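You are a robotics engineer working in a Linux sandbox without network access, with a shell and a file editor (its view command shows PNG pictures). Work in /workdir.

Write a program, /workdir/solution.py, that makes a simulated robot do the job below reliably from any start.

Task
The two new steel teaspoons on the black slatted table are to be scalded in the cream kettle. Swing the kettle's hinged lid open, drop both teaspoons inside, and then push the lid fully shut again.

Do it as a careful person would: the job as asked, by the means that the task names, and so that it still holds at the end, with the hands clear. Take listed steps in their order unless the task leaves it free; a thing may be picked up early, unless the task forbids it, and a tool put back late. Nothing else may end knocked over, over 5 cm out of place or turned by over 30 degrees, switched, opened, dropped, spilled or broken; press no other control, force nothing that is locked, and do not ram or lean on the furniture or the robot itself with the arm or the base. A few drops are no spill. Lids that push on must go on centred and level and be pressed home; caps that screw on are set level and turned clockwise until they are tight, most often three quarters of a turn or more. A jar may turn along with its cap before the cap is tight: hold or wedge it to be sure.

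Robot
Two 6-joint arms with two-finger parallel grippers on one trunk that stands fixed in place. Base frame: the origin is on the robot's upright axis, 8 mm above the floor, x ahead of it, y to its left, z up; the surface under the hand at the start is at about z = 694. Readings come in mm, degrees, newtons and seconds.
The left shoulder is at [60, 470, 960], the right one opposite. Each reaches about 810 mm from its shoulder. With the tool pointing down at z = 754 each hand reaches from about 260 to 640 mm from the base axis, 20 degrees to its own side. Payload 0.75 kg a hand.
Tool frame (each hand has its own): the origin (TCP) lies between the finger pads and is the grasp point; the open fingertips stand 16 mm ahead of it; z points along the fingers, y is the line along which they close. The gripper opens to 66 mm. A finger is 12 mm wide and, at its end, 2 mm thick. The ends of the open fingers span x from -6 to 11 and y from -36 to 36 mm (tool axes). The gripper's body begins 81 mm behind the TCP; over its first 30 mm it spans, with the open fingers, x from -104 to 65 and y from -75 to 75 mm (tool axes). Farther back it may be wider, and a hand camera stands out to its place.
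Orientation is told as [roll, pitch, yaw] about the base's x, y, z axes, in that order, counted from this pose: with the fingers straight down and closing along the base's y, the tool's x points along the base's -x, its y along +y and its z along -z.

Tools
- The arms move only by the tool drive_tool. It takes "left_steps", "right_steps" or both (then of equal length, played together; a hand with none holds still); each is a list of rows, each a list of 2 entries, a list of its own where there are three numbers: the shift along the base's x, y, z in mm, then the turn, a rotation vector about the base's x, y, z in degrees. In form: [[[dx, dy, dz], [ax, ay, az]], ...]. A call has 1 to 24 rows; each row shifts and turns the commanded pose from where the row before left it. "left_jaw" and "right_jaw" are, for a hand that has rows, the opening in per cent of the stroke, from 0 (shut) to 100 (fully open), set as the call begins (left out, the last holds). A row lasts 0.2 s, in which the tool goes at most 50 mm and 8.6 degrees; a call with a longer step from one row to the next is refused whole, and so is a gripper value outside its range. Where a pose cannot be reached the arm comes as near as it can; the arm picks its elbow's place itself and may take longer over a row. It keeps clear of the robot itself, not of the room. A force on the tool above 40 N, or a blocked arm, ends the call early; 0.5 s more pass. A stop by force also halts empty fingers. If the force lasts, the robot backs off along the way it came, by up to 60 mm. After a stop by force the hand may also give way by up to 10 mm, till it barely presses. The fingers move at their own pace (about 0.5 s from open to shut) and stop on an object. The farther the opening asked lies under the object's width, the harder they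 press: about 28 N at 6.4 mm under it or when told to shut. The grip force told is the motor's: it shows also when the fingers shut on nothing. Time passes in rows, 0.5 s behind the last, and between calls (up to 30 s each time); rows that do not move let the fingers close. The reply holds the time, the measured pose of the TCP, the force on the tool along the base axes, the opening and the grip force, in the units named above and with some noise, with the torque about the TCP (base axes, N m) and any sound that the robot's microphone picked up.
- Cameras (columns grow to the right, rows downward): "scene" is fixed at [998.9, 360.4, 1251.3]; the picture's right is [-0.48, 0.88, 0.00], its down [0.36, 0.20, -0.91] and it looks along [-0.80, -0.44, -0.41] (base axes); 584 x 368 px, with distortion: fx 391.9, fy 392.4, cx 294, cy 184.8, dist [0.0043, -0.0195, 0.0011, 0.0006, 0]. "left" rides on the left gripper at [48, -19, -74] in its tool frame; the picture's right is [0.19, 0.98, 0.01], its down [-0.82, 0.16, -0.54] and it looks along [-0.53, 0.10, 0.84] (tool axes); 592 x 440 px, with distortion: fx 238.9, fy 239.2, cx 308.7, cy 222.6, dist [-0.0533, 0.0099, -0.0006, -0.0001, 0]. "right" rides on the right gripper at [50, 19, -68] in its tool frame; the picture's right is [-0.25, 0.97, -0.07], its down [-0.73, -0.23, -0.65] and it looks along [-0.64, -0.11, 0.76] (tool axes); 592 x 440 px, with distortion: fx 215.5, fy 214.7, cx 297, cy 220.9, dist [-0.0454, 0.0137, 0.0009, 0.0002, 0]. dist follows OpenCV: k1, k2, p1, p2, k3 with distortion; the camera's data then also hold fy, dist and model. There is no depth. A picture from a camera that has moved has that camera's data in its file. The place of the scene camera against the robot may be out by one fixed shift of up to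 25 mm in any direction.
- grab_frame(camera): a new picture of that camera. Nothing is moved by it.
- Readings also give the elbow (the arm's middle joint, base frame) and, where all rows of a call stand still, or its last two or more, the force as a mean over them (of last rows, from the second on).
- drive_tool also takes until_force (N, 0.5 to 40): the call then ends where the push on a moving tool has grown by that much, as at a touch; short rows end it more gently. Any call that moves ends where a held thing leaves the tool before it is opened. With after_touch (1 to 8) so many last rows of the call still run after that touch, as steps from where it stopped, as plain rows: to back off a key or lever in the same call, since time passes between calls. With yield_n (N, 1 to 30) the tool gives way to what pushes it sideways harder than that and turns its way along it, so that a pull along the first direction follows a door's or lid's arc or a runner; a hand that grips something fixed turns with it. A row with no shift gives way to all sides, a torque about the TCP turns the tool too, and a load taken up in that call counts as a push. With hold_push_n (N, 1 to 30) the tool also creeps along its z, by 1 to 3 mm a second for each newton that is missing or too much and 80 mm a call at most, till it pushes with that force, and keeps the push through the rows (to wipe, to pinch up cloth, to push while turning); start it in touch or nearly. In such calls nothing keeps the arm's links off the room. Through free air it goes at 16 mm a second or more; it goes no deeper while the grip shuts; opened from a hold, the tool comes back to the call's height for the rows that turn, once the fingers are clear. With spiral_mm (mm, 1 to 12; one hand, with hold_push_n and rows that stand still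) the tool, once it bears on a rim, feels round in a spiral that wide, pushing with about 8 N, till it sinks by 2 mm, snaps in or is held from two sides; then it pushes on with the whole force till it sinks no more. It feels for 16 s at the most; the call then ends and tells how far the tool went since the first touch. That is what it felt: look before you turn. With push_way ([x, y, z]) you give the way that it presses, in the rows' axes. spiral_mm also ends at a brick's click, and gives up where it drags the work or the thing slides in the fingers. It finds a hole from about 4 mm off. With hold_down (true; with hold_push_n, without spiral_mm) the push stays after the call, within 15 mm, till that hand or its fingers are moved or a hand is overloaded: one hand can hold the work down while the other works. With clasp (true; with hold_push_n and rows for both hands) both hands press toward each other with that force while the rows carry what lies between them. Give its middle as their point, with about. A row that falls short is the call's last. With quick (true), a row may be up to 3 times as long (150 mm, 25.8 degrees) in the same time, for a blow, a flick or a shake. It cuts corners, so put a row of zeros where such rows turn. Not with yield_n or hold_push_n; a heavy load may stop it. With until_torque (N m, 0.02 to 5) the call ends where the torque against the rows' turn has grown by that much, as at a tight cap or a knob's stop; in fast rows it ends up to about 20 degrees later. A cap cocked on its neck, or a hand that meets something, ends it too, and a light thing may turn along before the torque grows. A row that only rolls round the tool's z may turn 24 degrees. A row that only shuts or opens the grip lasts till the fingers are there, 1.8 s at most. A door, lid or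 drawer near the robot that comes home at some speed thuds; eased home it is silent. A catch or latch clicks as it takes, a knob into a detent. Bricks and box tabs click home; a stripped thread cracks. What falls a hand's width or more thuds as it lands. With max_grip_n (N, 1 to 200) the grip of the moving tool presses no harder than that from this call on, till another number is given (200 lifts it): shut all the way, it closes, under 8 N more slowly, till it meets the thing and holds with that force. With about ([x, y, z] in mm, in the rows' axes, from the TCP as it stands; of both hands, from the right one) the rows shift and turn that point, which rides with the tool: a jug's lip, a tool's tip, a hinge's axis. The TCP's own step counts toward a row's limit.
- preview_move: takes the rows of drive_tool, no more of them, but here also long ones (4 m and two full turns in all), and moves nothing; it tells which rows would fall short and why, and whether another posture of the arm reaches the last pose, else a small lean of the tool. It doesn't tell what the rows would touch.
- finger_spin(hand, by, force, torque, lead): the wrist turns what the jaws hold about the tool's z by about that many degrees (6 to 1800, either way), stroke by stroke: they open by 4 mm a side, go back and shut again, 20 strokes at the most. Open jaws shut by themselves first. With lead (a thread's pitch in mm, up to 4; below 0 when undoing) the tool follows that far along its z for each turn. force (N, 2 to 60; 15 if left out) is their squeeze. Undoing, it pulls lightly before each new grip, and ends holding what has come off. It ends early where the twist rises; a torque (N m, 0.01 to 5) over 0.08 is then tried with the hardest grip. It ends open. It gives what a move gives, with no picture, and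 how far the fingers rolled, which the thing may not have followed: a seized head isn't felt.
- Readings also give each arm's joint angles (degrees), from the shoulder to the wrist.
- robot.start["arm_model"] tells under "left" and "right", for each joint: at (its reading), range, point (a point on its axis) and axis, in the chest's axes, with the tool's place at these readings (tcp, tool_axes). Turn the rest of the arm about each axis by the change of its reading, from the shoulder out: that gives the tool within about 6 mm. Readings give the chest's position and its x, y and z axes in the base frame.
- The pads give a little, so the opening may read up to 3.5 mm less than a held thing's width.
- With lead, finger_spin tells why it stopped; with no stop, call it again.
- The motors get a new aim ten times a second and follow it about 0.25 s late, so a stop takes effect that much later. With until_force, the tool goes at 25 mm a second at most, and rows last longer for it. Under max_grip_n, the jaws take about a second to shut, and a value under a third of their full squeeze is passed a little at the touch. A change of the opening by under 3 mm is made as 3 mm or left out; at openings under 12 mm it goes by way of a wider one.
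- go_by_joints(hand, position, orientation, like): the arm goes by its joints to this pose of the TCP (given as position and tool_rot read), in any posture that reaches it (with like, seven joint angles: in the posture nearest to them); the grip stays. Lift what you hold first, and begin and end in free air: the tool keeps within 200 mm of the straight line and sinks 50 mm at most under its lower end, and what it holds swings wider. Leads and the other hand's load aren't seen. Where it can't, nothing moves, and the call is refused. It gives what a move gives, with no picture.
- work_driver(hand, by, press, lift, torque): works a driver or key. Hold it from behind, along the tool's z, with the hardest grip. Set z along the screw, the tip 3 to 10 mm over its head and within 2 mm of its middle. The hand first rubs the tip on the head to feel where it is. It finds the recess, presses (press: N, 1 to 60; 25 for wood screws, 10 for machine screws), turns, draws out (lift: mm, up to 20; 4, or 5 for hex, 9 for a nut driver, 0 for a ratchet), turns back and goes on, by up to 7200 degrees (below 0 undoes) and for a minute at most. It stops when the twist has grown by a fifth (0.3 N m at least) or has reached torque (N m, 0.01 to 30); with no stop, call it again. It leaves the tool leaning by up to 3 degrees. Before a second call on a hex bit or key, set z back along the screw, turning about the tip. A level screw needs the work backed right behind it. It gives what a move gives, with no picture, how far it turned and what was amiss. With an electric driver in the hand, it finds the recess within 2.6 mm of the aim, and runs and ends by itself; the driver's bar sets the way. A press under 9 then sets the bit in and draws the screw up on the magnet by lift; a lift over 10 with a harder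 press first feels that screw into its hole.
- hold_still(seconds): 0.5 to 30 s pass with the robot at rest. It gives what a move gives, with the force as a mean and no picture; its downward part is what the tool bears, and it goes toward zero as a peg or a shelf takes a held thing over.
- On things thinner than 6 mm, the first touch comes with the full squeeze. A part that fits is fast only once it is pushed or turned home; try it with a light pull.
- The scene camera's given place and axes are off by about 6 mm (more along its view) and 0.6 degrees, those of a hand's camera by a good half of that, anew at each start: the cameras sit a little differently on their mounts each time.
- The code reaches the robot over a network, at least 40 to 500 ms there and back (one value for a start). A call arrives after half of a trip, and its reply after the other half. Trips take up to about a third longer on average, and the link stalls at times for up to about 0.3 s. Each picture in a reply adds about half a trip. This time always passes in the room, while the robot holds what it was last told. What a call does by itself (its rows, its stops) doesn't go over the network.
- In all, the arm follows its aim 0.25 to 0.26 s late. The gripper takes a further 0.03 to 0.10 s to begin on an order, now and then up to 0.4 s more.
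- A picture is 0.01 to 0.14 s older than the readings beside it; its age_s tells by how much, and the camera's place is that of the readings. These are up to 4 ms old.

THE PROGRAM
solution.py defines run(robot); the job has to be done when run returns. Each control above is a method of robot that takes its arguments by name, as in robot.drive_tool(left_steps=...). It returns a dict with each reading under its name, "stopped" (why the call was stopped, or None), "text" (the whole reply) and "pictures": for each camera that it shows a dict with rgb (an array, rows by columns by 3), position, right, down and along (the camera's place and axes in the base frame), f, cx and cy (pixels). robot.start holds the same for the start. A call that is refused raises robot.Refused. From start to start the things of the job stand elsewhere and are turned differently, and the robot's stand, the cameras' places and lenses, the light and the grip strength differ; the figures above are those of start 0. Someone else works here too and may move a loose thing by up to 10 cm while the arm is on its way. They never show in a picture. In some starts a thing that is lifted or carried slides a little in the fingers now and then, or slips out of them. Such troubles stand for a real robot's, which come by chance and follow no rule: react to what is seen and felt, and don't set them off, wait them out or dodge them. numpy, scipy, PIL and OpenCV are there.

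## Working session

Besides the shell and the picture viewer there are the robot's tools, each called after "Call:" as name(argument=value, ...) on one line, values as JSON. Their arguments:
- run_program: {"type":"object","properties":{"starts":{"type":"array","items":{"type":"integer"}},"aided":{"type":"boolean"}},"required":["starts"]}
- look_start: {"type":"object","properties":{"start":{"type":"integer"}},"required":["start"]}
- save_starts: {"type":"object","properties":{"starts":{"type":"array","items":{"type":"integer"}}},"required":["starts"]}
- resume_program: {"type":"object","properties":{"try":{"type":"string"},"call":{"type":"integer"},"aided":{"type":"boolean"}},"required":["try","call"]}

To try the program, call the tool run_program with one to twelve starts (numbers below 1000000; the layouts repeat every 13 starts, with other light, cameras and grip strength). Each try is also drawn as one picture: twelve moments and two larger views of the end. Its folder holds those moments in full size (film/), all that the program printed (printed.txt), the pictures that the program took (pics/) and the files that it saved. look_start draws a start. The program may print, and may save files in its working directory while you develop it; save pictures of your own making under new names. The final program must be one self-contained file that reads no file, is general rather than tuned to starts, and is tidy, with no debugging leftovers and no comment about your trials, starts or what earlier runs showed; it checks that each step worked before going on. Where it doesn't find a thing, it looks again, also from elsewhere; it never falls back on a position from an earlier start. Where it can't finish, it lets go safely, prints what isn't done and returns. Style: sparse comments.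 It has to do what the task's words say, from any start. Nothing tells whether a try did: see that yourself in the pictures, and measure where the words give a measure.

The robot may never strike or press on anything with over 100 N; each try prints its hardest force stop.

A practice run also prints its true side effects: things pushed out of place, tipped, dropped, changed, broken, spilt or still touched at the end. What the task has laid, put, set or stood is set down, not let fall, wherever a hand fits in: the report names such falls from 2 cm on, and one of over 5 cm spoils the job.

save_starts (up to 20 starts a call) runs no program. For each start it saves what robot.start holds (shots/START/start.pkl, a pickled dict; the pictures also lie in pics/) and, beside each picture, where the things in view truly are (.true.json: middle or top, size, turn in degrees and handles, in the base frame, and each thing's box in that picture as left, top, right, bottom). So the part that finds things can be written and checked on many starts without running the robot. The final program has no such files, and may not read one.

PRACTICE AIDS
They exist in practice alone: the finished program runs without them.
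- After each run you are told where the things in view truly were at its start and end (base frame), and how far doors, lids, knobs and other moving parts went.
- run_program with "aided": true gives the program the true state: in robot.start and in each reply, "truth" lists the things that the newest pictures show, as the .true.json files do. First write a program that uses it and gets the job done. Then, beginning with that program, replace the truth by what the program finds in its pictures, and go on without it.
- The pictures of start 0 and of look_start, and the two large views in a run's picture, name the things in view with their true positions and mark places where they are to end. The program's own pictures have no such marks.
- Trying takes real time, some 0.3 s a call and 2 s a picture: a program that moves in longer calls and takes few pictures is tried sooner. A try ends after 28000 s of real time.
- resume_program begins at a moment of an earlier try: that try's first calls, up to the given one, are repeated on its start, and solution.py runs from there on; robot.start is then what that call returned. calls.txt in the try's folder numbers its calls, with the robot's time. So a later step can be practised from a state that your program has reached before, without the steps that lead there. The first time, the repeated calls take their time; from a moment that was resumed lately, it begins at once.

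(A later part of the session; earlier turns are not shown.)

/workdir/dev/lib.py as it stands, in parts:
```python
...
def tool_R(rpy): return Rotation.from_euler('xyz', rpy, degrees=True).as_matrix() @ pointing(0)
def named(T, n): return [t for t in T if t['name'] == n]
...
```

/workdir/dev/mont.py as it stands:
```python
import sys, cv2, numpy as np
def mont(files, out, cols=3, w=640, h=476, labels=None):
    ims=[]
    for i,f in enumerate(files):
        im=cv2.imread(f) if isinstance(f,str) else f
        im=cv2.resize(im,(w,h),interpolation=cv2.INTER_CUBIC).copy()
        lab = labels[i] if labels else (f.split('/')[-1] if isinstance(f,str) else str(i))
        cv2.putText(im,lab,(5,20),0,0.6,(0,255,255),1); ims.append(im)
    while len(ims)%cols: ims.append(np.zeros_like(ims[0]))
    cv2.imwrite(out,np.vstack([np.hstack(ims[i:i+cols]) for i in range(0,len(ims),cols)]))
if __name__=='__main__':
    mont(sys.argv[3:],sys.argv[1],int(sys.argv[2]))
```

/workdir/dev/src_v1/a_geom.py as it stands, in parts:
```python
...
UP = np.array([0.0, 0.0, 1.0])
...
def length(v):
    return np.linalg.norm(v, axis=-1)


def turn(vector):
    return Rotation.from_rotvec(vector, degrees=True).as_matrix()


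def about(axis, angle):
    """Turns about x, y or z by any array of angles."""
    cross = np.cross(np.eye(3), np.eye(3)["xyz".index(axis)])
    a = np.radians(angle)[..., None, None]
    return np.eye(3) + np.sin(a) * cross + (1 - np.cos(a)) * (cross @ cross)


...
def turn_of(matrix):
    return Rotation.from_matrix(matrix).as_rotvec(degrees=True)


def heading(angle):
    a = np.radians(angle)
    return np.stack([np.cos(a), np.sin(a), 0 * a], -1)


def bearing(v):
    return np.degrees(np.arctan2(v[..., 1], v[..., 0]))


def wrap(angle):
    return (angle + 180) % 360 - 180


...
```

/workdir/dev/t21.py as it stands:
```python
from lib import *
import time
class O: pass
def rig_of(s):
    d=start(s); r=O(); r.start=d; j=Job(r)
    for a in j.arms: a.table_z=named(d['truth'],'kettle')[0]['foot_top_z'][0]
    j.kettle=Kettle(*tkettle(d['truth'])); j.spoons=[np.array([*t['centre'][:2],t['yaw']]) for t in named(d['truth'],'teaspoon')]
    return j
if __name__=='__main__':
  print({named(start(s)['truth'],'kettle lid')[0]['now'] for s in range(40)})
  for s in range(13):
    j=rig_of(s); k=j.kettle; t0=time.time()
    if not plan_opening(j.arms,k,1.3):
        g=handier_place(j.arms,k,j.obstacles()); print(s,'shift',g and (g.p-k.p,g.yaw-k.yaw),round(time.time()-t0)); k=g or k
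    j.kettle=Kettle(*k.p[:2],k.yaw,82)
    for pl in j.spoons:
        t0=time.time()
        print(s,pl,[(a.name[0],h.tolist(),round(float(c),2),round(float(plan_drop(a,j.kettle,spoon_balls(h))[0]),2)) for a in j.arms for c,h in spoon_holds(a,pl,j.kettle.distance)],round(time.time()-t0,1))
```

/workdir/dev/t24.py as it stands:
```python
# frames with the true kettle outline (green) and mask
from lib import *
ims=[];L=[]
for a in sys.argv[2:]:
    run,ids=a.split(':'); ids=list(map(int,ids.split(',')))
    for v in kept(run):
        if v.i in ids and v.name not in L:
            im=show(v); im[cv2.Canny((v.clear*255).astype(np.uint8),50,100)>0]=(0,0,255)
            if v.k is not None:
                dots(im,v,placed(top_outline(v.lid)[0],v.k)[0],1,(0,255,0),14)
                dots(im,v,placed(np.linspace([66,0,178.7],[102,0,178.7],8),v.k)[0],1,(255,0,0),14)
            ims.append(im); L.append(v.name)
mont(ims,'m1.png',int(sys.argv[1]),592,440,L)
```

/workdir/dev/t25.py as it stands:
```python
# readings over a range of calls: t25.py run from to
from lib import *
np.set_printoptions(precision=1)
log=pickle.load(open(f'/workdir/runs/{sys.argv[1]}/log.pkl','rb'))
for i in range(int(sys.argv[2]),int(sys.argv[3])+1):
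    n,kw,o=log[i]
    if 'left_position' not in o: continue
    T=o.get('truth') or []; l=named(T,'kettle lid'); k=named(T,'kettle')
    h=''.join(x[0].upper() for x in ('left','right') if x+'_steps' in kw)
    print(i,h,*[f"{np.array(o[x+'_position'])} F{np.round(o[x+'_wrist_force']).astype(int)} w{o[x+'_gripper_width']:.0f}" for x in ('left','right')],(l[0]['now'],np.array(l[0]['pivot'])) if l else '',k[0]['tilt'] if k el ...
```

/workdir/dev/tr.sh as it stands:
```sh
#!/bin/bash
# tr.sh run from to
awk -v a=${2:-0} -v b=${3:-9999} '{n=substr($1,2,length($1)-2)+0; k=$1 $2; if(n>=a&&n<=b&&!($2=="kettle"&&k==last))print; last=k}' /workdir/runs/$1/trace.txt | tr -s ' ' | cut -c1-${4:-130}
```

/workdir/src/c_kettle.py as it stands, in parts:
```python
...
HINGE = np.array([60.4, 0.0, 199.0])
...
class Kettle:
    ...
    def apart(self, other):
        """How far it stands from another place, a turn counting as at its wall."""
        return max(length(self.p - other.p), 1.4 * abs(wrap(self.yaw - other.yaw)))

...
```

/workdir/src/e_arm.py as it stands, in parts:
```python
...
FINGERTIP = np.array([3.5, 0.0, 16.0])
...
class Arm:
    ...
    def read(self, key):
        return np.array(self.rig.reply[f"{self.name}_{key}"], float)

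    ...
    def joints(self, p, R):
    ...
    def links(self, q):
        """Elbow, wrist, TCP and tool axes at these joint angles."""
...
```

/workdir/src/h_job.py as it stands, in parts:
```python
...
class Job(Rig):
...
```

Call:
run_program(starts=[0,2,4,11], aided=true)

```text
start 0: the program ran to its end; ended at 452 s after 252 calls; force stops 2, the hardest at 40 N; side effects: kettle was pushed out of place; teaspoon is still touched; picture: runs/015_start0/film.png
truly, at the start (base frame, mm): kettle lid middle [456.0, -113.0, 893.0], turned to -0.0 degrees (shut 0.0, open 82.0); teaspoon middle [457.0, 121.0, 701.0], turned 3.0 degrees; kettle middle [441.0, -90.0, 792.0], turned 123.0 degrees; teaspoon middle [329.0, 269.0, 701.0], turned 35.0 degrees; kettle switch middle [509.0, -17.0, 716.0], turned to -0.0 degrees (shut 0.0, open 14.0)
truly, at the end (base frame, mm): kettle lid middle [406.0, 3.0, 950.0], turned to 81.9 degrees (shut 0.0, open 82.0); teaspoon middle [334.0, 523.0, 1114.0], turned -105.0 degrees; kettle middle [415.0, -16.0, 792.0], turned 113.0 degrees; teaspoon middle [329.0, 269.0, 701.0], turned 35.0 degrees; paper cup middle [473.0, -597.0, 750.0], turned -87.0 degrees
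truly, parts that move: kettle lid turns from 0 (shut) to 82 (open) degrees: -0 at the start, -0 to 82 on the way, 81.9 at the end; kettle switch turns from 0 (shut) to 14 (open) degrees: -0 at the start, -0 to -0 on the way, 0 at the end
   [46] STOP stopped in row 3 (left hand): the force on the tool passed its limit at 40 N (the readings are from after the stop); the commanded pose is now the mea
Trying again: the left arm stopped: stopped in row 3 (left hand): the force on the tool passed its limit at 40 N (the readings are from after the stop); the commanded pose is now the measured one
   [91] STOP stopped in row 3 (left hand): the force on the tool passed its limit at 40 N (the readings are from after the stop); the commanded pose is now the mea
Trying again: the left arm stopped: stopped in row 3 (left hand): the force on the tool passed its limit at 40 N (the readings are from after the stop); the commanded pose is now the measured one
Trying again: the lid did not stay open
Trying again: the lid did not stay open
Trying again: no free place to pass the teaspoon to the other arm
Trying again: no free place to pass the teaspoon to the other arm
Trying again: no free place to pass the teaspoon to the other arm
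Trying again: no free place to pass the teaspoon to the other arm
Trying again: no free place to pass the teaspoon to the other arm
Trying again: no free place to pass the teaspoon to the other arm
Giving up: no free place to pass the teaspoon to the other arm. Not done: drop both teaspoons in, push the lid shut, leave the kettle in its place.

start 2: the program ran to its end; ended at 113 s after 43 calls; force stops 0; side effects: kettle was pushed out of place; picture: runs/015_start2/film.png
truly, at the start (base frame, mm): kettle lid middle [501.0, -285.0, 902.0], turned to -0.0 degrees (shut 0.0, open 82.0); teaspoon middle [417.0, -25.0, 710.0], turned 49.0 degrees; kettle middle [509.0, -258.0, 801.0], turned 75.0 degrees; teaspoon middle [413.0, 162.0, 710.0], turned -50.0 degrees
truly, at the end (base frame, mm): kettle lid middle [505.0, -119.0, 902.0], turned to -0.0 degrees (shut 0.0, open 82.0); teaspoon middle [417.0, -25.0, 710.0], turned 49.0 degrees; kettle middle [496.0, -146.0, 801.0], turned -107.0 degrees; teaspoon middle [413.0, 162.0, 710.0], turned -50.0 degrees; paper cup middle [408.0, -734.0, 759.0], turned -71.0 degrees
truly, parts that move: kettle lid turns from 0 (shut) to 82 (open) degrees: -0 at the start, -0 to -0 on the way, -0 at the end; kettle switch turns from 0 (shut) to 14 (open) degrees: -0 at the start, -0 to -0 on the way, 0 at the end
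Trying again: the two arms cannot both reach the kettle
Trying again: the two arms cannot both reach the kettle
Trying again: the two arms cannot both reach the kettle
Trying again: the two arms cannot both reach the kettle
Trying again: the two arms cannot both reach the kettle
Giving up: the two arms cannot both reach the kettle. Not done: open the lid, drop both teaspoons in, push the lid shut, leave the kettle in its place.

start 4: the program ran to its end; ended at 630 s after 357 calls; force stops 2, the hardest at 40 N; side effects: none; picture: runs/015_start4/film.png
truly, at the start (base frame, mm): kettle lid middle [496.0, -257.0, 895.0], turned to -0.0 degrees (shut 0.0, open 82.0); teaspoon middle [365.0, 91.0, 704.0], turned -18.0 degrees; kettle middle [493.0, -229.0, 794.0], turned 97.0 degrees; teaspoon middle [452.0, 241.0, 704.0], turned 119.0 degrees; kettle switch middle [586.0, -193.0, 719.0], turned to -0.0 degrees (shut 0.0, open 14.0)
truly, at the end (base frame, mm): kettle lid middle [483.0, -262.0, 895.0], turned to -0.0 degrees (shut 0.0, open 82.0); kettle middle [481.0, -234.0, 794.0], turned 95.0 degrees; paper cup middle [391.0, -663.0, 753.0], turned -108.0 degrees
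truly, parts that move: kettle lid turns from 0 (shut) to 82 (open) degrees: -0 at the start, -0 to 81.9 on the way, -0 at the end; kettle switch turns from 0 (shut) to 14 (open) degrees: -0 at the start, -0 to -0 on the way, 0 at the end
   [66] STOP stopped in row 4 (left hand): the force on the tool passed its limit at 40 N (the readings are from after the stop); the commanded pose is now the mea
Trying again: the left arm stopped: stopped in row 4 (left hand): the force on the tool passed its limit at 40 N (the readings are from after the stop); the commanded pose is now the measured one
   [105] STOP stopped in row 3 (left hand): the force on the tool passed its limit at 40 N (the readings are from after the stop); the commanded pose is now the mea
Trying again: the left arm stopped: stopped in row 3 (left hand): the force on the tool passed its limit at 40 N (the readings are from after the stop); the commanded pose is now the measured one
   [213] heard thud
   [250] STOP stopped in row 5 (right hand): the held thing left the tool; the commanded pose is now the measured one
Trying again: the right arm stopped: stopped in row 5 (right hand): the held thing left the tool; the commanded pose is now the measured one
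Trying again: the fingers missed the knob
   [319] heard click
Both teaspoons are in the kettle and its lid is shut.

start 11: the program ran to its end; ended at 493 s after 265 calls; force stops 0; side effects: kettle was pushed out of place; picture: runs/015_start11/film.png
truly, at the start (base frame, mm): kettle lid middle [418.0, -245.0, 908.0], turned to -0.0 degrees (shut 0.0, open 82.0); teaspoon middle [388.0, 4.0, 716.0], turned 156.0 degrees; kettle middle [390.0, -247.0, 807.0], turned -176.0 degrees; teaspoon middle [508.0, 23.0, 716.0], turned -98.0 degrees; kettle switch middle [360.0, -152.0, 731.0], turned to -0.0 degrees (shut 0.0, open 14.0)
truly, at the end (base frame, mm): kettle lid middle [452.0, -233.0, 908.0], turned to -0.0 degrees (shut 0.0, open 82.0); kettle middle [429.0, -248.0, 807.0], turned -145.0 degrees; paper cup middle [465.0, -685.0, 765.0], turned -73.0 degrees
truly, parts that move: kettle lid turns from 0 (shut) to 82 (open) degrees: -0 at the start, -0 to 82 on the way, -0 at the end; kettle switch turns from 0 (shut) to 14 (open) degrees: -0 at the start, -0 to -0 on the way, 0 at the end
   [83] STOP stopped in row 6 (right hand): the held thing left the tool; the commanded pose is now the measured one
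Trying again: the right arm stopped: stopped in row 6 (right hand): the held thing left the tool; the commanded pose is now the measured one
Trying again: the kettle has moved
   [188] heard thud
   [245] heard click
Both teaspoons are in the kettle and its lid is shut.
```

```bash
cd /workdir/dev && cat > f.sh <<'EOF'
#!/bin/bash
cd /workdir/dev; python t25.py $@ | sed 's/array//; s/[][(),]//g; s/\. / /g; s/F /F/g' | tr -s ' '; echo
EOF
chmod +x f.sh; ./tr.sh 015_start0 13 47 100; ./f.sh 015_start0 38 46; ./f.sh 015_start0 85 91;  ./tr.sh 015_start0 92 250 90 | grep -E "swing|unlatch|slide"
```

```text
[14] spoons left ((1.06 [331.5 273.3 36.8]) (0.89 [459.1 125.1 3.5]) (0.62 [ 503.3 144.2 -169.8]) (0
[14] survey ([459.1 125.1 3.5] [331.5 273.3 36.8] [ 503.3 144.2 -169.8])
[14] > open_lid 
[17] kettle scene (0.17 [ 457. -116.8 123. 0.2] 0.00) err [-1.1 -1.2] -0.2 true lid -0.0
[17] > reach_for right 0 55.00
[20] kettle scene (0.16 [ 457.2 -116.8 122.5 0.2] 0.00) err [-0.8 -1.2] -0.7 true lid -0.0
[21] kettle right (0.12 [ 455. -114.5 123.8 1.5] 0.00) err [-3.1 1. ] 0.5 true lid -0.0
[23] settle right off [-0.5 -0.9 -1.7] F [-11.9 -5.4 -2.3] w 0.0
[24] kettle scene (0.16 [ 456.8 -116.8 122.5 0. ] 0.00) err [-1.3 -1.2] -0.7 true lid -0.0
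[25] kettle right (0.11 [ 455. -114.2 123.8 2. ] 0.00) err [-3.1 1.3] 0.5 true lid -0.0
[27] settle right off [0.9 0.9 0. ] F [-18.1 -8.5 1.3] w 0.0
[32] press right True F [-7.2 -4.8 22.7] strained -15 tip [ 494.5 -167.9 195.7]
[32] > reach_for left 45.00 45
[35] kettle scene (0.13 [ 457. -117.2 124.5 -1. ] 0.00) err [-1.8 -2.2] 0.5 true lid -0.0
[36] kettle left (0.13 [ 460.2 -111.2 125.5 2. ] 0.00) err [1.5 3.8] 1.5 true lid -0.0
[37] settle left off [ 1.4 -1. -0.2] F [-15.7 21.3 -1.7] w 45.1
[38] kettle scene (0.10 [ 458. -116.5 124.8 -0.8] 0.00) err [-0.8 -1.4] 0.7 true lid -0.0
[39] kettle left (0.11 [ 461.2 -111.5 125. 0.5] 0.00) err [2.5 3.6] 1.0 true lid -0.0
[40] settle left off [-0.7 0.8 -1. ] F [-17.5 23.8 -0.7] w 45.1
[41] pinch 22.8
[46] > stand_back 
40 L 466.4 -119.1 925.1 F-18 24 -1 w45 492.4 -178.7 900.8 F-8 -4 23 w0 -0.0 425 -65 893 0 
41 L 466.5 -119 925.1 F-13 16 0 w23 492.4 -178.7 900.8 F-6 -5 23 w0 -0.0 425 -65 893 0 
42 L 467.3 -119.8 925.4 F-21 30 -4 w23 492.9 -179.1 900.7 F-8 -5 23 w0 0.0 426 -66 894 0 
43 L 467.6 -120.7 925.7 F-22 30 -6 w23 493.4 -179.7 900.8 F-13 -6 20 w0 0.1 426 -66 894 0 
44 L 468.1 -120.9 926 F-6 4 -4 w23 493.7 -180.1 900.9 F-11 -6 20 w0 0.2 427 -67 894 1 
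45 L 468.4 -120.8 926 F-22 28 -10 w23 493.8 -180.1 900.9 F-12 -6 20 w0 0.2 427 -66 895 1 
46 L 469.5 -121.8 931 F7 -8 2 w23 496.1 -182.7 901.2 F5 1 0 w0 4.2 429 -69 893 0 stopped in row 3 le

85 L 470.9 -124.5 919.8 F0 4 -7 w45 502.7 -180.5 903.2 F4 2 20 w0 2.8 429 -69 893 0 
86 L 471.8 -123.8 920.6 F-2 6 0 w22 502.7 -180.2 903.1 F4 2 21 w0 2.6 429 -69 893 0 
87 L 471.7 -123.7 920.8 F5 -8 -2 w22 502.6 -180.1 903.1 F4 2 20 w0 2.8 429 -69 893 0 
88 L 472.2 -123.8 921.3 F6 -7 -4 w22 502.9 -180.5 903.1 F5 3 20 w0 3.4 429 -70 893 0 
89 L 472.6 -124.7 923.6 F 0 3 -12 w22 503.5 -181.3 903.1 F5 1 21 w0 4.5 430 -71 894 0 
90 L 473.7 -125.9 927.3 F-2 6 -13 w22 504.8 -183.4 903 F5 0 22 w0 7.1 431 -73 896 1 
91 L 470.9 -122.6 927.5 F-2 2 2 w22 503 -180.6 903.2 F-5 -3 0 w0 7.8 430 -70 893 0 stopped in row 3 le

[128] unlatch F [ -6.2 11.2 -10.1]
[128] > swing left [-165. 60. -40.] 5 18
[132] > swing left [-165. 60. -40.] 18 85.00
[174] unlatch F [ -3. 6.1 -11. ]
[174] > swing left [-180. 40. -40.] 5 18
[179] > swing left [-180. 40. -40.] 18 85.00
[217] unlatch F [-10.5 13. -6.6]
[217] > swing left [-180. 40. -40.] 5 18
[221] > swing left [-180. 40. -40.] 18 85.00
```

```bash
cd /workdir/dev && cat > t32.py <<'EOF'
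# joint aim offsets and torques: run hand from to
from t21 import *
np.set_printoptions(precision=2)
log=pickle.load(open(f'/workdir/runs/{sys.argv[1]}/log.pkl','rb')); h=sys.argv[2]
r=O(); r.start=log[0][2]; j=Job(r); a=j.arms[h=='right']; a.table_z=0
p,R=a.p,a.R; X=[]
for i,(n,kw,o) in enumerate(log):
    if h+'_position' not in o: continue
    j.reply=o
    for s,t in kw.get(h+'_steps',[]): p=p+s; R=turn(t)@R
    if o['stopped']: p,R=a.p,a.R
    if int(sys.argv[3])<=i<=int(sys.argv[4]) and h+'_steps' in kw:
        q=a.q; P,RR=a.links(q+.01*np.eye(6))[2:]
        tau=-(np.degrees(P-a.p)/10@a.read('wrist_force')+turn_of(RR@a.R.T)*100@a.read('wrist_torque'))
        print(i,'q',q[[1,2,4]],'aim-q',(a.joints(p,R)-q)[[1,2,4]],'tau',tau[[1,2,4]],a.read('wrist_force').round())
EOF
python t32.py 014_start2 right 107 118 | tr -s ' '; python t32.py 015_start0 left 40 45| tr -s ' '; python - <<'EOF'
import pickle
log=pickle.load(open('/workdir/runs/015_start0/log.pkl','rb'))
print(log[44][2]['text'][:700]); print(list(log[44][2]))
EOF
```

```text
107 q [28.86 73.42 79.93] aim-q [-1.91 0.17 -0.56] tau [-0.18 3.94 3.58] [14. 7. -2.]
108 q [28.73 73.66 79.67] aim-q [-1.78 -0.07 -0.31] tau [0.92 6.87 4.68] [24. 12. 2.]
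109 q [28.79 73.56 79.78] aim-q [-2.14 -0.11 -0.4 ] tau [-3.69 -1.59 0.96] [ 2. -0. -9.]
110 q [28.77 73.6 79.76] aim-q [-2.4 -0.31 -0.36] tau [-2.45 2.12 3.09] [13. 5. -6.]
111 q [28.78 73.59 79.77] aim-q [-2.69 -0.46 -0.34] tau [-3.44 2.09 3.22] [16. 7. -8.]
112 q [28.78 73.59 79.77] aim-q [-2.97 -0.62 -0.32] tau [-5.31 0.39 2.82] [ 13. 8. -12.]
113 q [28.77 73.58 79.78] aim-q [-3.24 -0.79 -0.3 ] tau [-9.75 -6.82 -0.27] [ -5. -2. -21.]
114 q [28.76 73.16 80.27] aim-q [-3.51 -0.55 -0.77] tau [-11.19 -9.04 -1.46] [-10. -4. -24.]
115 q [28.73 73.23 80.16] aim-q [-3.75 -0.8 -0.63] tau [-9. -4.19 0.9 ] [ 4. 3. -18.]
116 q [28.73 73.23 80.16] aim-q [-4.01 -0.98 -0.61] tau [-8.7 -2.77 1.88] [ 9. 5. -18.]
117 q [28.74 73.22 80.17] aim-q [-4.28 -1.16 -0.58] tau [-10.61 -5.91 0.24] [ 2. 0. -21.]
118 q [28.78 72.75 80.31] aim-q [-4.57 -0.9 -0.69] tau [-11.07 -5.75 0.71] [ 3. 3. -23.]
40 q [50.11 49.84 30.53] aim-q [ 1.2 -2.85 1.1 ] tau [-1.17 -5.31 -3.58] [-18. 24. -1.]
41 q [50.15 49.72 30.71] aim-q [ 1.16 -2.72 0.92] tau [-0.88 -3.99 -2.94] [-13. 16. 0.]
42 q [50.57 48.75 31.45] aim-q [ 0.29 -1.97 0.05] tau [-3.51 -7.83 -4.98] [-21. 30. -4.]
43 q [50.83 48.2 31.73] aim-q [-0.4 -1.68 -0.36] tau [-4.91 -8.66 -5.31] [-22. 30. -6.]
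44 q [50.9 48.06 31.7 ] aim-q [-0.86 -1.86 -0.42] tau [-3.31 -3.31 -1.97] [-6. 4. -4.]
45 q [50.93 48.02 31.72] aim-q [-1.25 -2.18 -0.51] tau [ -8.31 -10.66 -5.98] [-22. 28. -10.]
time_s: 79.1
left_position: [468.1, -120.9, 926.0]
left_tool_rot: [-4.4, -49.2, -50.3]
left_wrist_force: [-5.7, 4.1, -3.5]
left_mean force: [-5.66, 5.6, -3.28]
left_wrist_torque: [0.51, 0.26, 0.09]
left_gripper_width: 22.8
left_finger_force: 27.8
left_joint angles: [55.2, 50.9, 0.0, 48.0, 1.3, 31.8, 2.0]
left_elbow: [214.1, 248.0, 1103.0]
right_position: [493.7, -180.1, 900.9]
right_tool_rot: [-2.3, 32.5, -106.0]
right_wrist_force: [-11.3, -6.5, 19.9]
right_mean force: [-11.86, -6.35, 19.72]
right_wrist_torque: [0.1, -0.2, -0.15]
right_gripper_width: 0.0
right_finger_force: 20.9
right_joint angles: [24.2, 25.7, 0.0, 91.2, 35.6, 48.6, 108.9]
right_elbow: [227.0, -395.1, 1205.0]
left joints al
['stopped', 'text', 'time_s', 'left_position', 'left_tool_rot', 'left_wrist_force', 'left_mean force', 'left_wrist_torque', 'left_gripper_width', 'left_finger_force', 'left_joint angles', 'left_elbow', 'right_position', 'right_tool_rot', 'right_wrist_force', 'right_mean force', 'right_wrist_torque', 'right_gripper_width', 'right_finger_force', 'right_joint angles', 'right_elbow', "left joints allow a turn about the tool's z of", 'chest position', 'chest axes', 'truth', 'pictures']
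```

```bash
cd /workdir/dev && cat > t33.py <<'EOF'
from lib import *
np.set_printoptions(precision=0)
for d in sorted(glob.glob('/workdir/runs/01[2-9]*/log.pkl')):
    log=pickle.load(open(d,'rb')); X=[]
    for n,kw,o in log:
        for h in('left','right'):
            if h+'_steps' in kw and not o['stopped']:
                q=o[h+'_joint angles']; X.append((q[3],q[5],length(np.array(o[h+'_wrist_force'][:2])),h=='left'))
    X=np.array(X); e=[40,50,60,70,80,95,110,170]
    print(d.split('/')[3],*[np.array([X[(X[:,0]>a)&(X[:,0]<=b)&(X[:,3]==l),2].max(initial=0) for a,b in zip(e,e[1:])]) for l in (1,0)])
EOF
python t33.py; ./f.sh 015_start0 128 137; ./f.sh 015_start0 179 184
```

```text
012_start3 [ 0. 22. 15. 17. 18. 13. 13.] [ 0. 28. 24. 25. 13. 13. 15.]
013_start0 [ 0.  0. 24. 21. 20. 14.  0.] [ 0.  0. 21.  0.  0. 12.  0.]
013_start11 [ 0.  1. 20. 17. 21. 17.  0.] [ 0.  0. 22.  0. 17. 14.  3.]
013_start2 [ 0.  0. 21. 22. 21. 13.  0.] [ 0. 22. 26. 19. 25. 13.  0.]
014_start0 [ 0. 23. 21. 21. 20. 13. 10.] [ 9. 28. 26. 24. 21. 16.  4.]
014_start11 [ 0.  0. 22. 20. 19. 11.  0.] [ 0. 29. 24.  0.  7. 18. 18.]
014_start2 [23. 24. 25. 23. 18. 12.  0.] [29. 27. 23. 27. 16. 14.  0.]
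015_start0 [37. 33. 30. 22. 27. 17.  0.] [ 0. 24. 25. 21. 20. 13.  0.]
015_start11 [28. 25. 24.  0. 16. 13.  0.] [ 0. 23. 25. 22. 18. 18. 19.]
015_start2 [ 0.  0.  0.  0.  0. 15.  0.] [31. 25. 29. 23.  0. 14.  0.]
015_start4 [37. 32. 28. 27. 20. 14.  0.] [30. 28. 25. 25. 23. 17. 10.]
128 L 475.2 -126.6 930.5 F-6 11 -10 w22 503.1 -183.7 903.2 F-1 -2 19 w0 7.7 432 -72 895 1 
129 L 468.3 -114.6 948.6 F 4 -10 -8 w21 501.6 -181.9 903 F-1 -1 18 w0 24.0 432 -69 893 0 
130 R 468.1 -114.5 948.6 F4 -9 -8 w21 501.1 -182.3 903 F0 1 3 w0 24.0 432 -69 893 0 
131 R 468.1 -114.5 948.7 F5 -9 -7 w21 496.9 -184.9 936.7 F-3 0 -8 w0 24.0 432 -69 893 0 
132 R 468.1 -114.5 948.8 F5 -9 -8 w21 333.8 -537.9 1129.9 F11 0 7 w0 24.1 432 -69 893 0 
133 L 436 -47.2 975 F20 -23 -9 w21 333.8 -537.9 1129.9 F12 0 7 w0 54.0 418 -27 895 2 
134 L 435.8 -47.2 975.2 F20 -23 -7 w21 333.8 -537.9 1129.9 F12 0 7 w0 54.2 418 -27 895 2 
135 L 433.8 -46.8 988.6 F2 -3 -6 w45 333.8 -537.9 1129.9 F12 1 7 w0 2.9 412 -30 893 0 
136 L 429 -17.7 1027.4 F14 -17 0 w45 333.8 -537.9 1129.9 F11 1 6 w0 2.9 412 -30 893 0 
137 L 328.3 544.4 1136.1 F10 0 5 w45 333.8 -537.9 1129.9 F12 1 8 w0 2.9 412 -30 893 0 

179 R 441.3 -83.5 951 F17 -23 -2 w22 331 -537.4 1134 F12 0 7 w0 24.1 413 -34 893 0 
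180 L 409.2 -9 980.9 F16 -22 -7 w21 330.9 -537.5 1134 F13 0 6 w0 64.9 401 2 898 2 
181 L 409.2 -8.9 980.9 F17 -21 -7 w21 330.9 -537.5 1134 F11 1 6 w0 65.0 401 2 898 2 
182 L 409.8 -8.3 997.2 F6 -5 -4 w45 330.9 -537.5 1134 F12 1 7 w0 2.9 403 11 893 0 
183 L 399.1 17.6 1037.5 F12 -16 1 w45 330.9 -537.5 1134 F11 0 6 w0 2.9 403 11 893 0 
184 L 330.1 536.9 1131.6 F12 0 7 w45 330.9 -537.5 1134 F12 0 8 w0 2.9 403 11 893 0 
```

```bash
cd /workdir/dev && ./tr.sh 015_start2 15 40 100; ./f.sh 015_start2 26 36 | sed -E 's/^([0-9]+ [LR]*) .* w[0-9]+ (.* w[0-9]+)/\1 \2/'
```

```text
[17] spoons left ((0.98 [420.6 -31. 47.8]) (0.77 [416.4 156.1 -48.2]) (0.47 [ 444.1 -41. -175.8]) (0
[17] survey ([416.4 156.1 -48.2] [420.6 -31. 47.8])
[17] > open_lid 
[20] kettle scene (0.22 [ 502.8 -286.2 74.8 0.2] 0.00) err [1.5 1. ] -0.1 true lid -0.0
[20] > slide_kettle K[ 395. -196.9 -0.2 0. ]
[20] > reach_for right 52.00 55.00
[23] kettle scene (0.20 [ 503.2 -286. 74.8 0.2] 0.00) err [2. 1.3] -0.1 true lid -0.0
[24] kettle right (0.17 [ 501.2 -290.8 73.8 1.8] 0.00) err [ 0. -3.5] -1.1 true lid -0.0
[25] settle right off [-0.8 2.4 -0.5] F [4.4 3.8 7.3] w 51.8
[26] kettle scene (0.17 [ 502. -286.8 75. 0. ] 0.00) err [0.8 0.5] 0.2 true lid -0.0
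[27] kettle right (0.14 [ 501.2 -290.8 73.5 0.8] 0.00) err [ 0. -3.5] -1.3 true lid -0.0
[30] settle right off [-0. -0.5 -1.2] F [-19.7 -12.7 -2.6] w 51.8
[31] pinch 22.0
[38] kettle scene (0.01 [ 399.7 -196.7 -3.5 -5. ] 0.00) err [-104.8 -79.5] 103.3 true lid -0.0
[38] > stand_back 
[38] > open_lid 
[39] kettle scene (0.18 [ 509.7 -114.2 16. 2.5] 0.00) err [5.2 3. ] 122.8 true lid -0.0
[39] > stand_back 
[39] > open_lid 
[40] kettle scene (0.18 [ 509.2 -114.4 15.8 2.2] 0.00) err [4.7 2.8] 122.6 true lid -0.0
[40] > stand_back 
[40] > open_lid 
28 R 522.3 -213.8 881.2 F6 3 6 w52 -0.0 517 -229 902 0 
29 R 522.9 -214.6 879.8 F-17 -12 -1 w52 -0.0 517 -229 902 0 
30 R 523.6 -213.9 881.8 F-20 -13 -3 w52 -0.0 517 -229 902 0 
31 R 523.4 -213.3 882.3 F-13 -8 0 w22 -0.0 518 -229 902 0 
32 R 515.8 -200.4 880.9 F-23 -17 -5 w21 -0.0 500 -210 902 0 
33 R 515.3 -200.3 885.2 F-15 -12 -2 w21 -0.0 534 -184 908 11 
34 R 480 -201.2 878.1 F19 12 -5 w20 -0.0 487 -175 902 0 
35 R 479.7 -200.7 878.6 F14 9 -4 w53 -0.0 487 -175 902 0 
36 R 486.3 -187.4 941.2 F-25 -19 -7 w53 -0.0 487 -175 902 0 
```

View /workdir/runs/015_start2/film.png

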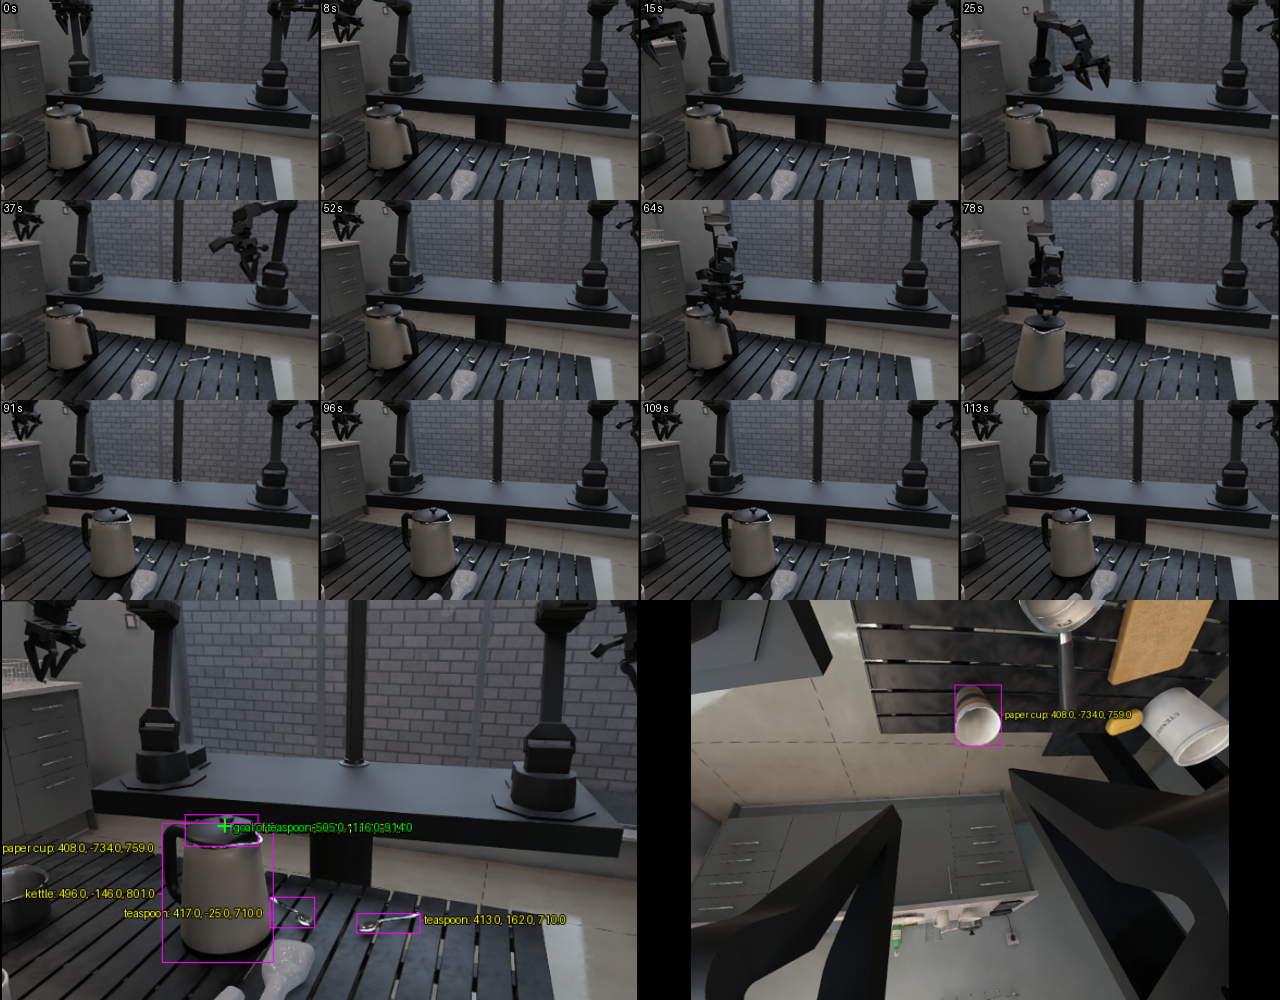

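```bash
cd /workdir/dev && R(){ ./f.sh $@ | sed -E 's/^([0-9]+ [LR]*) .* w[0-9]+ (.* w[0-9]+)/\1 \2/' | grep -v ' L '; }; ./tr.sh 015_start11 14 265 84 | grep -E "> (slide|swing|pick|deliver|stand|lay|put)|unlatch|survey"; R 015_start11 29 33;  R 015_start11 79 85; ./tr.sh 015_start11 250 265 100 | tail -5
```

```text
[15] survey ([509.4 23.7 -95. ] [390.9 6.4 158.8])
[17] > slide_kettle K[ 376.6 -206.3 -151.5 0. ]
[82] unlatch F [ -5.2 -7.4 -21.2]
[82] > swing right [ 45. -30. 30.] 5 18
[83] > stand_back 
[91] > slide_kettle K[ 370.9 -195. -151.8 0. ]
[95] > stand_back 
[99] > slide_kettle K[ 441.1 -202. -124. 0. ]
[153] unlatch F [-5.4 -2.8 -9.8]
[153] > swing right [ 0. -20. 20.] 5 18
[157] > swing right [ 0. -20. 20.] 18 85.00
[168] > pick left [ 0. 10. 25. 10.] [508.5 20.5 -96.2]
[177] > deliver left
[197] > pick right [ 0. 10. -10. -10.] [388.2 5.6 155.8]
[209] > deliver right
[224] survey ()
[237] > swing right [-180. 0. -20.] 82.00 4
[249] > put_kettle_back 
[249] > slide_kettle K[ 460.9 -236.8 -149. 0. ]
[265] > stand_back 
29 R 333.2 -252.1 890.2 F-6 -5 4 w52 -0.0 360 -249 908 0 
30 R 333.4 -252.2 890.1 F-9 -6 3 w23 -0.0 360 -251 908 0 
31 R 298.2 -251.2 889.6 F12 10 -5 w23 -0.0 323 -239 908 0 
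32 R 298.7 -251 889.8 F3 2 2 w52 -0.0 323 -239 908 0 
33 R 284.7 -256.8 942.4 F 1 0 -12 w52 -0.0 323 -239 908 0 

79 R 388.8 -213 936.9 F-17 -10 -24 w23 -0.0 325 -240 909 0 
80 R 388.9 -212.9 937 F-15 -11 -26 w23 -0.0 326 -241 909 0 
81 R 389.7 -212.6 937.6 F-15 -9 -27 w23 -0.0 326 -240 909 1 
82 R 392.1 -210.9 940.3 F-5 -7 -21 w23 -0.0 329 -240 911 1 
83 R 384.7 -210.1 976.4 F-1 0 0 w0 -0.0 325 -243 908 0 stopped in row 6 ri
84 R 383.9 -210.6 975.4 F-4 -2 -2 w45 -0.0 325 -243 908 0 
85 R 369.7 -231.7 1009.2 F 0 1 -12 w45 -0.0 325 -243 908 0 

[258] kettle right (0.05 [ 442.4 -216.3 -126.5 1.5] 0.00) err [-2.1 1.1] -1.7 true lid -0.0
[259] settle right off [-0.2 0.2 -0.3] F [-6. -2.4 3.3] w 51.9
[260] pinch 23.4
[265] kettle scene (0.23 [ 454.4 -232.3 -145.5 1.5] 0.00) err [ 0.8 -1.8] -0.3 true lid -0.0
[265] > stand_back 
```

```bash
cd /workdir/dev && ./tr.sh 015_start4 14 365 84 | grep -E "> (slide|swing|pick|deliver|stand|lay|put)|unlatch|survey|pinch"; cat > t34.py <<'EOF'
# calls in which the kettle moved
from lib import *
np.set_printoptions(precision=0)
for run in sys.argv[1:]:
  for d in sorted(glob.glob(f'/workdir/runs/{run}/log.pkl')):
    log=pickle.load(open(d,'rb')); prev=None; out=[]
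    for i,(n,kw,o) in enumerate(log):
        T=o.get('truth') or []; l=named(T,'kettle lid'); k=named(T,'kettle')
        if not l or not k: continue
        yaw=bearing(np.array(l[0]['axis']))-90; c=np.array(l[0]['pivot'])-HINGE[0]*heading(yaw); K=Kettle(*c[:2],yaw,l[0]['now'])
        if prev and (K.apart(prev)>6): out.append('%d%s:%.0fmm,%.0fdeg,tilt%d,lid%.0f>%.0f'%(i,'LR'['right_steps' in kw],length(K.p-prev.p),wrap(K.yaw-prev.yaw),k[0]['tilt'],prev.lid,K.lid))
        prev=K
    print(d.split('/')[3],*out)
EOF
python t34.py 012_start3 014_start0 '015_*'
```

```text
[15] > slide_kettle K[ 422.2 -136.5 96. 0. ]
[28] pinch 23.6
[62] pinch 22.8
[66] > stand_back 
[99] pinch 22.8
[104] unlatch F [ 2.7 0.8 -13.8]
[104] > swing left [-180. 60. -20.] 5 18
[105] > stand_back 
[150] pinch 22.8
[154] unlatch F [ 4. -5. -7.9]
[154] > swing left [-180. 60. -20.] 5 18
[159] > swing left [-180. 60. -20.] 18 85.00
[170] > pick left [0. 0. 0. 0.] [452.7 244.7 118.2]
[177] > deliver left
[177] > lay_down left right
[195] > pick right [ 0. 10. 0. 5.] [306.5 -0.2 -89.8]
[202] > deliver right
[219] > pick left [0. 0. 0. 0.] [368.2 94.7 -18.2]
[225] > deliver left
[225] > lay_down left right
[238] > pick right [ 0. 0. -15. 5.] [303.8 42.3 -90. ]
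[249] > deliver right
[250] > stand_back 
[257] survey ([309. 108.6 -79.8])
[262] > pick right [ 0. -10. -25. 5.] [299.8 110.4 -79.2]
[268] > deliver right
[282] survey ()
[296] > stand_back 
[324] > put_kettle_back 
[324] > slide_kettle K[ 493. -257.2 96.5 0. ]
[339] pinch 23.6
[356] > stand_back 
012_start3
014_start0 61R:11mm,7deg,tilt0,lid23>82
015_start0 133L:43mm,-8deg,tilt2,lid24>54 135L:7mm,0deg,tilt0,lid54>3 180L:38mm,-1deg,tilt2,lid24>65 182L:8mm,-3deg,tilt0,lid65>3
015_start11 31R:55mm,21deg,tilt0,lid-0>-0 93R:85mm,3deg,tilt0,lid-0>-0 111R:34mm,20deg,tilt0,lid-0>-0 158R:14mm,-0deg,tilt0,lid23>82 261R:18mm,-19deg,tilt0,lid-0>-0
015_start2 32R:58mm,-31deg,tilt0,lid-0>-0 33R:162mm,160deg,tilt11,lid-0>-0 34R:96mm,51deg,tilt0,lid-0>-0
015_start4 29R:95mm,4deg,tilt0,lid-0>-0 30R:36mm,1deg,tilt0,lid-0>-0 160L:8mm,1deg,tilt0,lid21>80 340R:97mm,-3deg,tilt0,lid-0>-0 341R:40mm,-1deg,tilt0,lid-0>-0
```

```bash
cd /workdir/dev && cat > t35.py <<'EOF'
# fingertip places in the true kettle's axes after each press / pinch (readings only)
from lib import *
import re
np.set_printoptions(precision=0)
for run in sys.argv[1:]:
  for d in sorted(glob.glob(f'/workdir/runs/{run}')):
    log=pickle.load(open(d+'/log.pkl','rb')); out=[]
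    for line in open(d+'/trace.txt'):
        m=re.match(r'\[(\d+)\] +press (left|right)',line)
        if not m: continue
        o=log[int(m[1])][2]; h=m[2]; l=named(o['truth'],'kettle lid')
        yaw=bearing(np.array(l[0]['axis']))-90; c=np.array(l[0]['pivot'])-HINGE[0]*heading(yaw)-199*UP
        R=tool_R(o[h+'_tool_rot'])
        out.append(f"{m[1]}{h[0]} tip{(o[h+'_position']+R@FINGERTIP-c)@about('z',yaw)} z{10*R[:,2]@about('z',yaw)} x{10*R[:,0]@about('z',yaw)}")
    print(d.split('/')[-1],*out,sep='\n  ')
EOF
python t35.py '015_*' | tr -d . | tr -s ' '; ./tr.sh 015_start11 36 70 100 | grep -E "kettle (left|right)|press"; python t24.py 2 015_start11:41,45,58,63,64,61,62,59,60; python t26.py 015 | tr -d ,
```

```text
015_start0
 32r tip[-64 -1 195] z[ 4 -4 -8] x[ 5 -6 5]
 73r tip[-65 -1 196] z[ 4 -1 -9] x[ 9 -3 4]
 112r tip[-63 0 196] z[ 3 -1 -9] x[ 9 -3 4]
 153r tip[-64 -1 199] z[ 7 0 -7] x[ 7 -1 7]
 202r tip[-63 -1 200] z[ 7 0 -7] x[ 7 -0 7]
015_start11
 54l tip[-77 -4 199] z[-2 8 -5] x[-2 5 9]
 129l tip[-74 -2 200] z[ 4 8 -5] x[2 4 9]
 245r tip[-19 -3 206] z[ 0 -0 -10] x[10 -0 0]
015_start2
015_start4
 48r tip[-64 1 188] z[ 3 -1 -10] x[ 9 -2 3]
 86r tip[-63 1 188] z[ 2 -2 -10] x[ 9 -4 3]
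 133r tip[-64 -0 189] z[ 2 -1 -10] x[ 9 -4 3]
 319r tip[-12 -5 205] z[ 1 -2 -10] x[-7 7 -2]
[41] kettle left (0.02 [ 384.1 -208.1 -154. -1.2] 0.00) err [6.8 4.4] -0.1 true lid -0.0
[48] kettle left (0.09 [ 385.1 -205.6 -152.5 1. ] 0.00) err [7.8 6.9] 1.4 true lid -0.0
[54] press left True F [-3.4 6. 17.3] strained -3 tip [ 445. -175.3 201.9]
[58] kettle right (0.14 [ 376.4 -213.3 -152.8 -1.2] 0.00) err [-0.9 -0.9] 1.2 true lid -0.0
[62] kettle right (0.15 [ 376.4 -213.3 -152.2 -2.5] 0.00) err [-0.9 -0.9] 1.7 true lid -0.0
015_start0 41 l holder x -72 H 0 F [0 -4 -6 -4 -10 2] lid [0.2 0.2 4.2] tilt [1 1 0]
015_start11 64 r holder x -74 H 28 F [-20 -18 -24 -24 -26 -27 -21] lid [-0.0 -0.0 -0.0] tilt [0 1 1]
015_start11 142 r holder x -81 H 22 F [-14 -14 -13 -13 -14 -14 -10] lid [0.6 0.6 4.6] tilt [0 0 2]
015_start4 62 l holder x -71 H 0 F [0 1 -1 -3 2] lid [-0.0 0.1 -0.0] tilt [0 0 0]
015_start4 99 l holder x -69 H 18 F [0 -1 -5 -5 -8 -14] lid [0.6 0.7 5.3] tilt [0 0 1]
```

View /workdir/dev/m1.png

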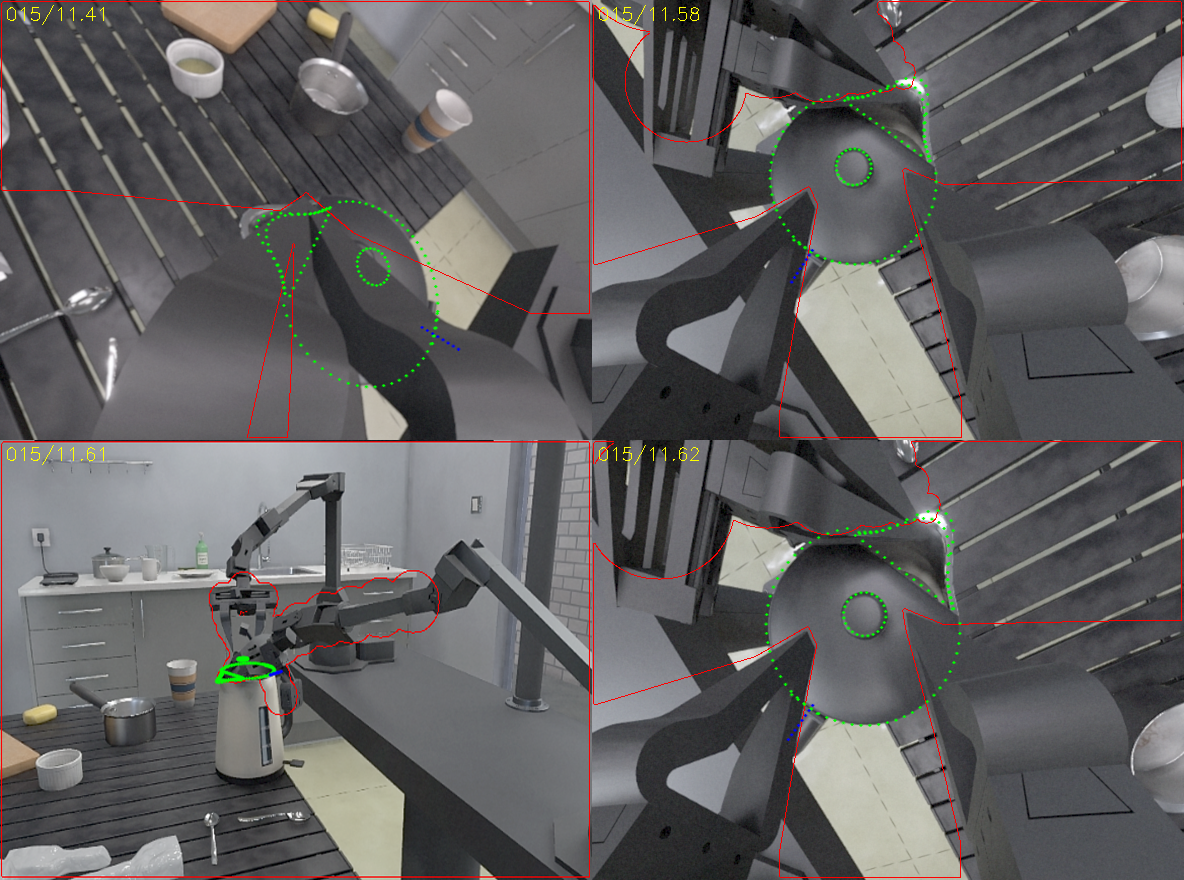

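```bash
cd /workdir/dev && ./tr.sh 015_start4 283 322 100 | grep -v scene; ./f.sh 015_start4 285 297; ./f.sh 015_start4 245 250 | cut -d' ' -f1,2,10-17
```

```text
[284] > reach_for right 45.00 45
[289] kettle right (0.01 [ 431.2 -130.5 107.8 -1. ] 82.00) err [4.2 9.6] 6.2 true lid 81.9
[291] settle right off [ 0.5 -0.2 -1.6] F [ 7.8 26.4 -1.5] w 45.6
[293] kettle right (0.01 [ 428.5 -137. 105.8 1.5] 76.00) err [1.6 2.4] 5.3 true lid 2.9
[295] settle right off [ 1. -0.3 0.8] F [ -8.5 -24.7 0.4] w 45.6
[296] > stand_back 
[300] > shut_lid 
[301] > reach_for right 45.00 45
[304] kettle right (0.08 [ 427.2 -137.5 99.8 3.5] 0.00) err [0.3 1.9] -0.7 true lid 2.9
[309] settle right off [-1.4 0. -2.4] F [ 6.1 4.5 -5.6] w 45.4
[311] kettle right (0.07 [ 427.2 -136.8 100.5 2. ] 0.00) err [0.3 2.6] 0.1 true lid 2.9
[313] settle right off [-0.8 -0.3 -1. ] F [-13.5 -11.2 -1. ] w 45.4
[319] press right True F [-7.9 -7. 14.1] strained -15 tip [ 433.3 -149.5 206.6]
285 R 330.8 539.1 1122.3 F12 -1 6 w66 365.1 -38.2 985.2 F-6 -21 0 w28 81.9 415 -81 895 0 
286 R 330.8 539.1 1122.3 F12 -1 6 w66 365.5 -37.9 984.8 F-7 -22 1 w28 81.9 415 -81 895 0 
287 R 330.8 539.1 1122.3 F13 0 6 w66 365.8 -37.4 984.6 F-6 -20 1 w46 81.9 415 -81 895 0 
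290 R 330.8 539.1 1122.3 F12 -1 6 w66 383 -51.9 971.7 F8 25 -2 w46 24.7 416 -80 895 0 
291 R 330.8 539.1 1122.3 F14 0 7 w66 383.3 -51.8 978.4 F8 26 -2 w46 2.9 416 -80 895 0 
294 R 330.8 539.1 1122.3 F11 -1 6 w66 406 -62.1 978.2 F-6 -19 0 w46 2.9 416 -80 895 0 
295 R 330.8 539.1 1122.3 F12 0 5 w66 405.4 -61 971.3 F-8 -25 0 w46 2.9 416 -80 895 0 
296 R 330.8 539.1 1122.3 F12 0 6 w66 405.5 -60.5 971 F-9 -24 0 w0 2.9 416 -80 895 0 
297 R 330.8 539.1 1122.3 F12 0 6 w66 405.5 -60.6 970.9 F-6 -15 1 w45 2.9 416 -80 895 0 

245 R 302.6 49.4 729.7 F 7 15 -10 w28
246 R 303.5 53.2 724.1 F-8 -17 8 w28 81.9
247 R 303 50.9 711.2 F-10 -19 6 w28 81.9
248 R 303.3 50.8 711.2 F-3 -4 6 w6 81.9
249 R 299.8 48 770.2 F11 20 -9 w6 81.9
250 R 295.8 36.5 883.4 F6 13 4 w0 81.9
```

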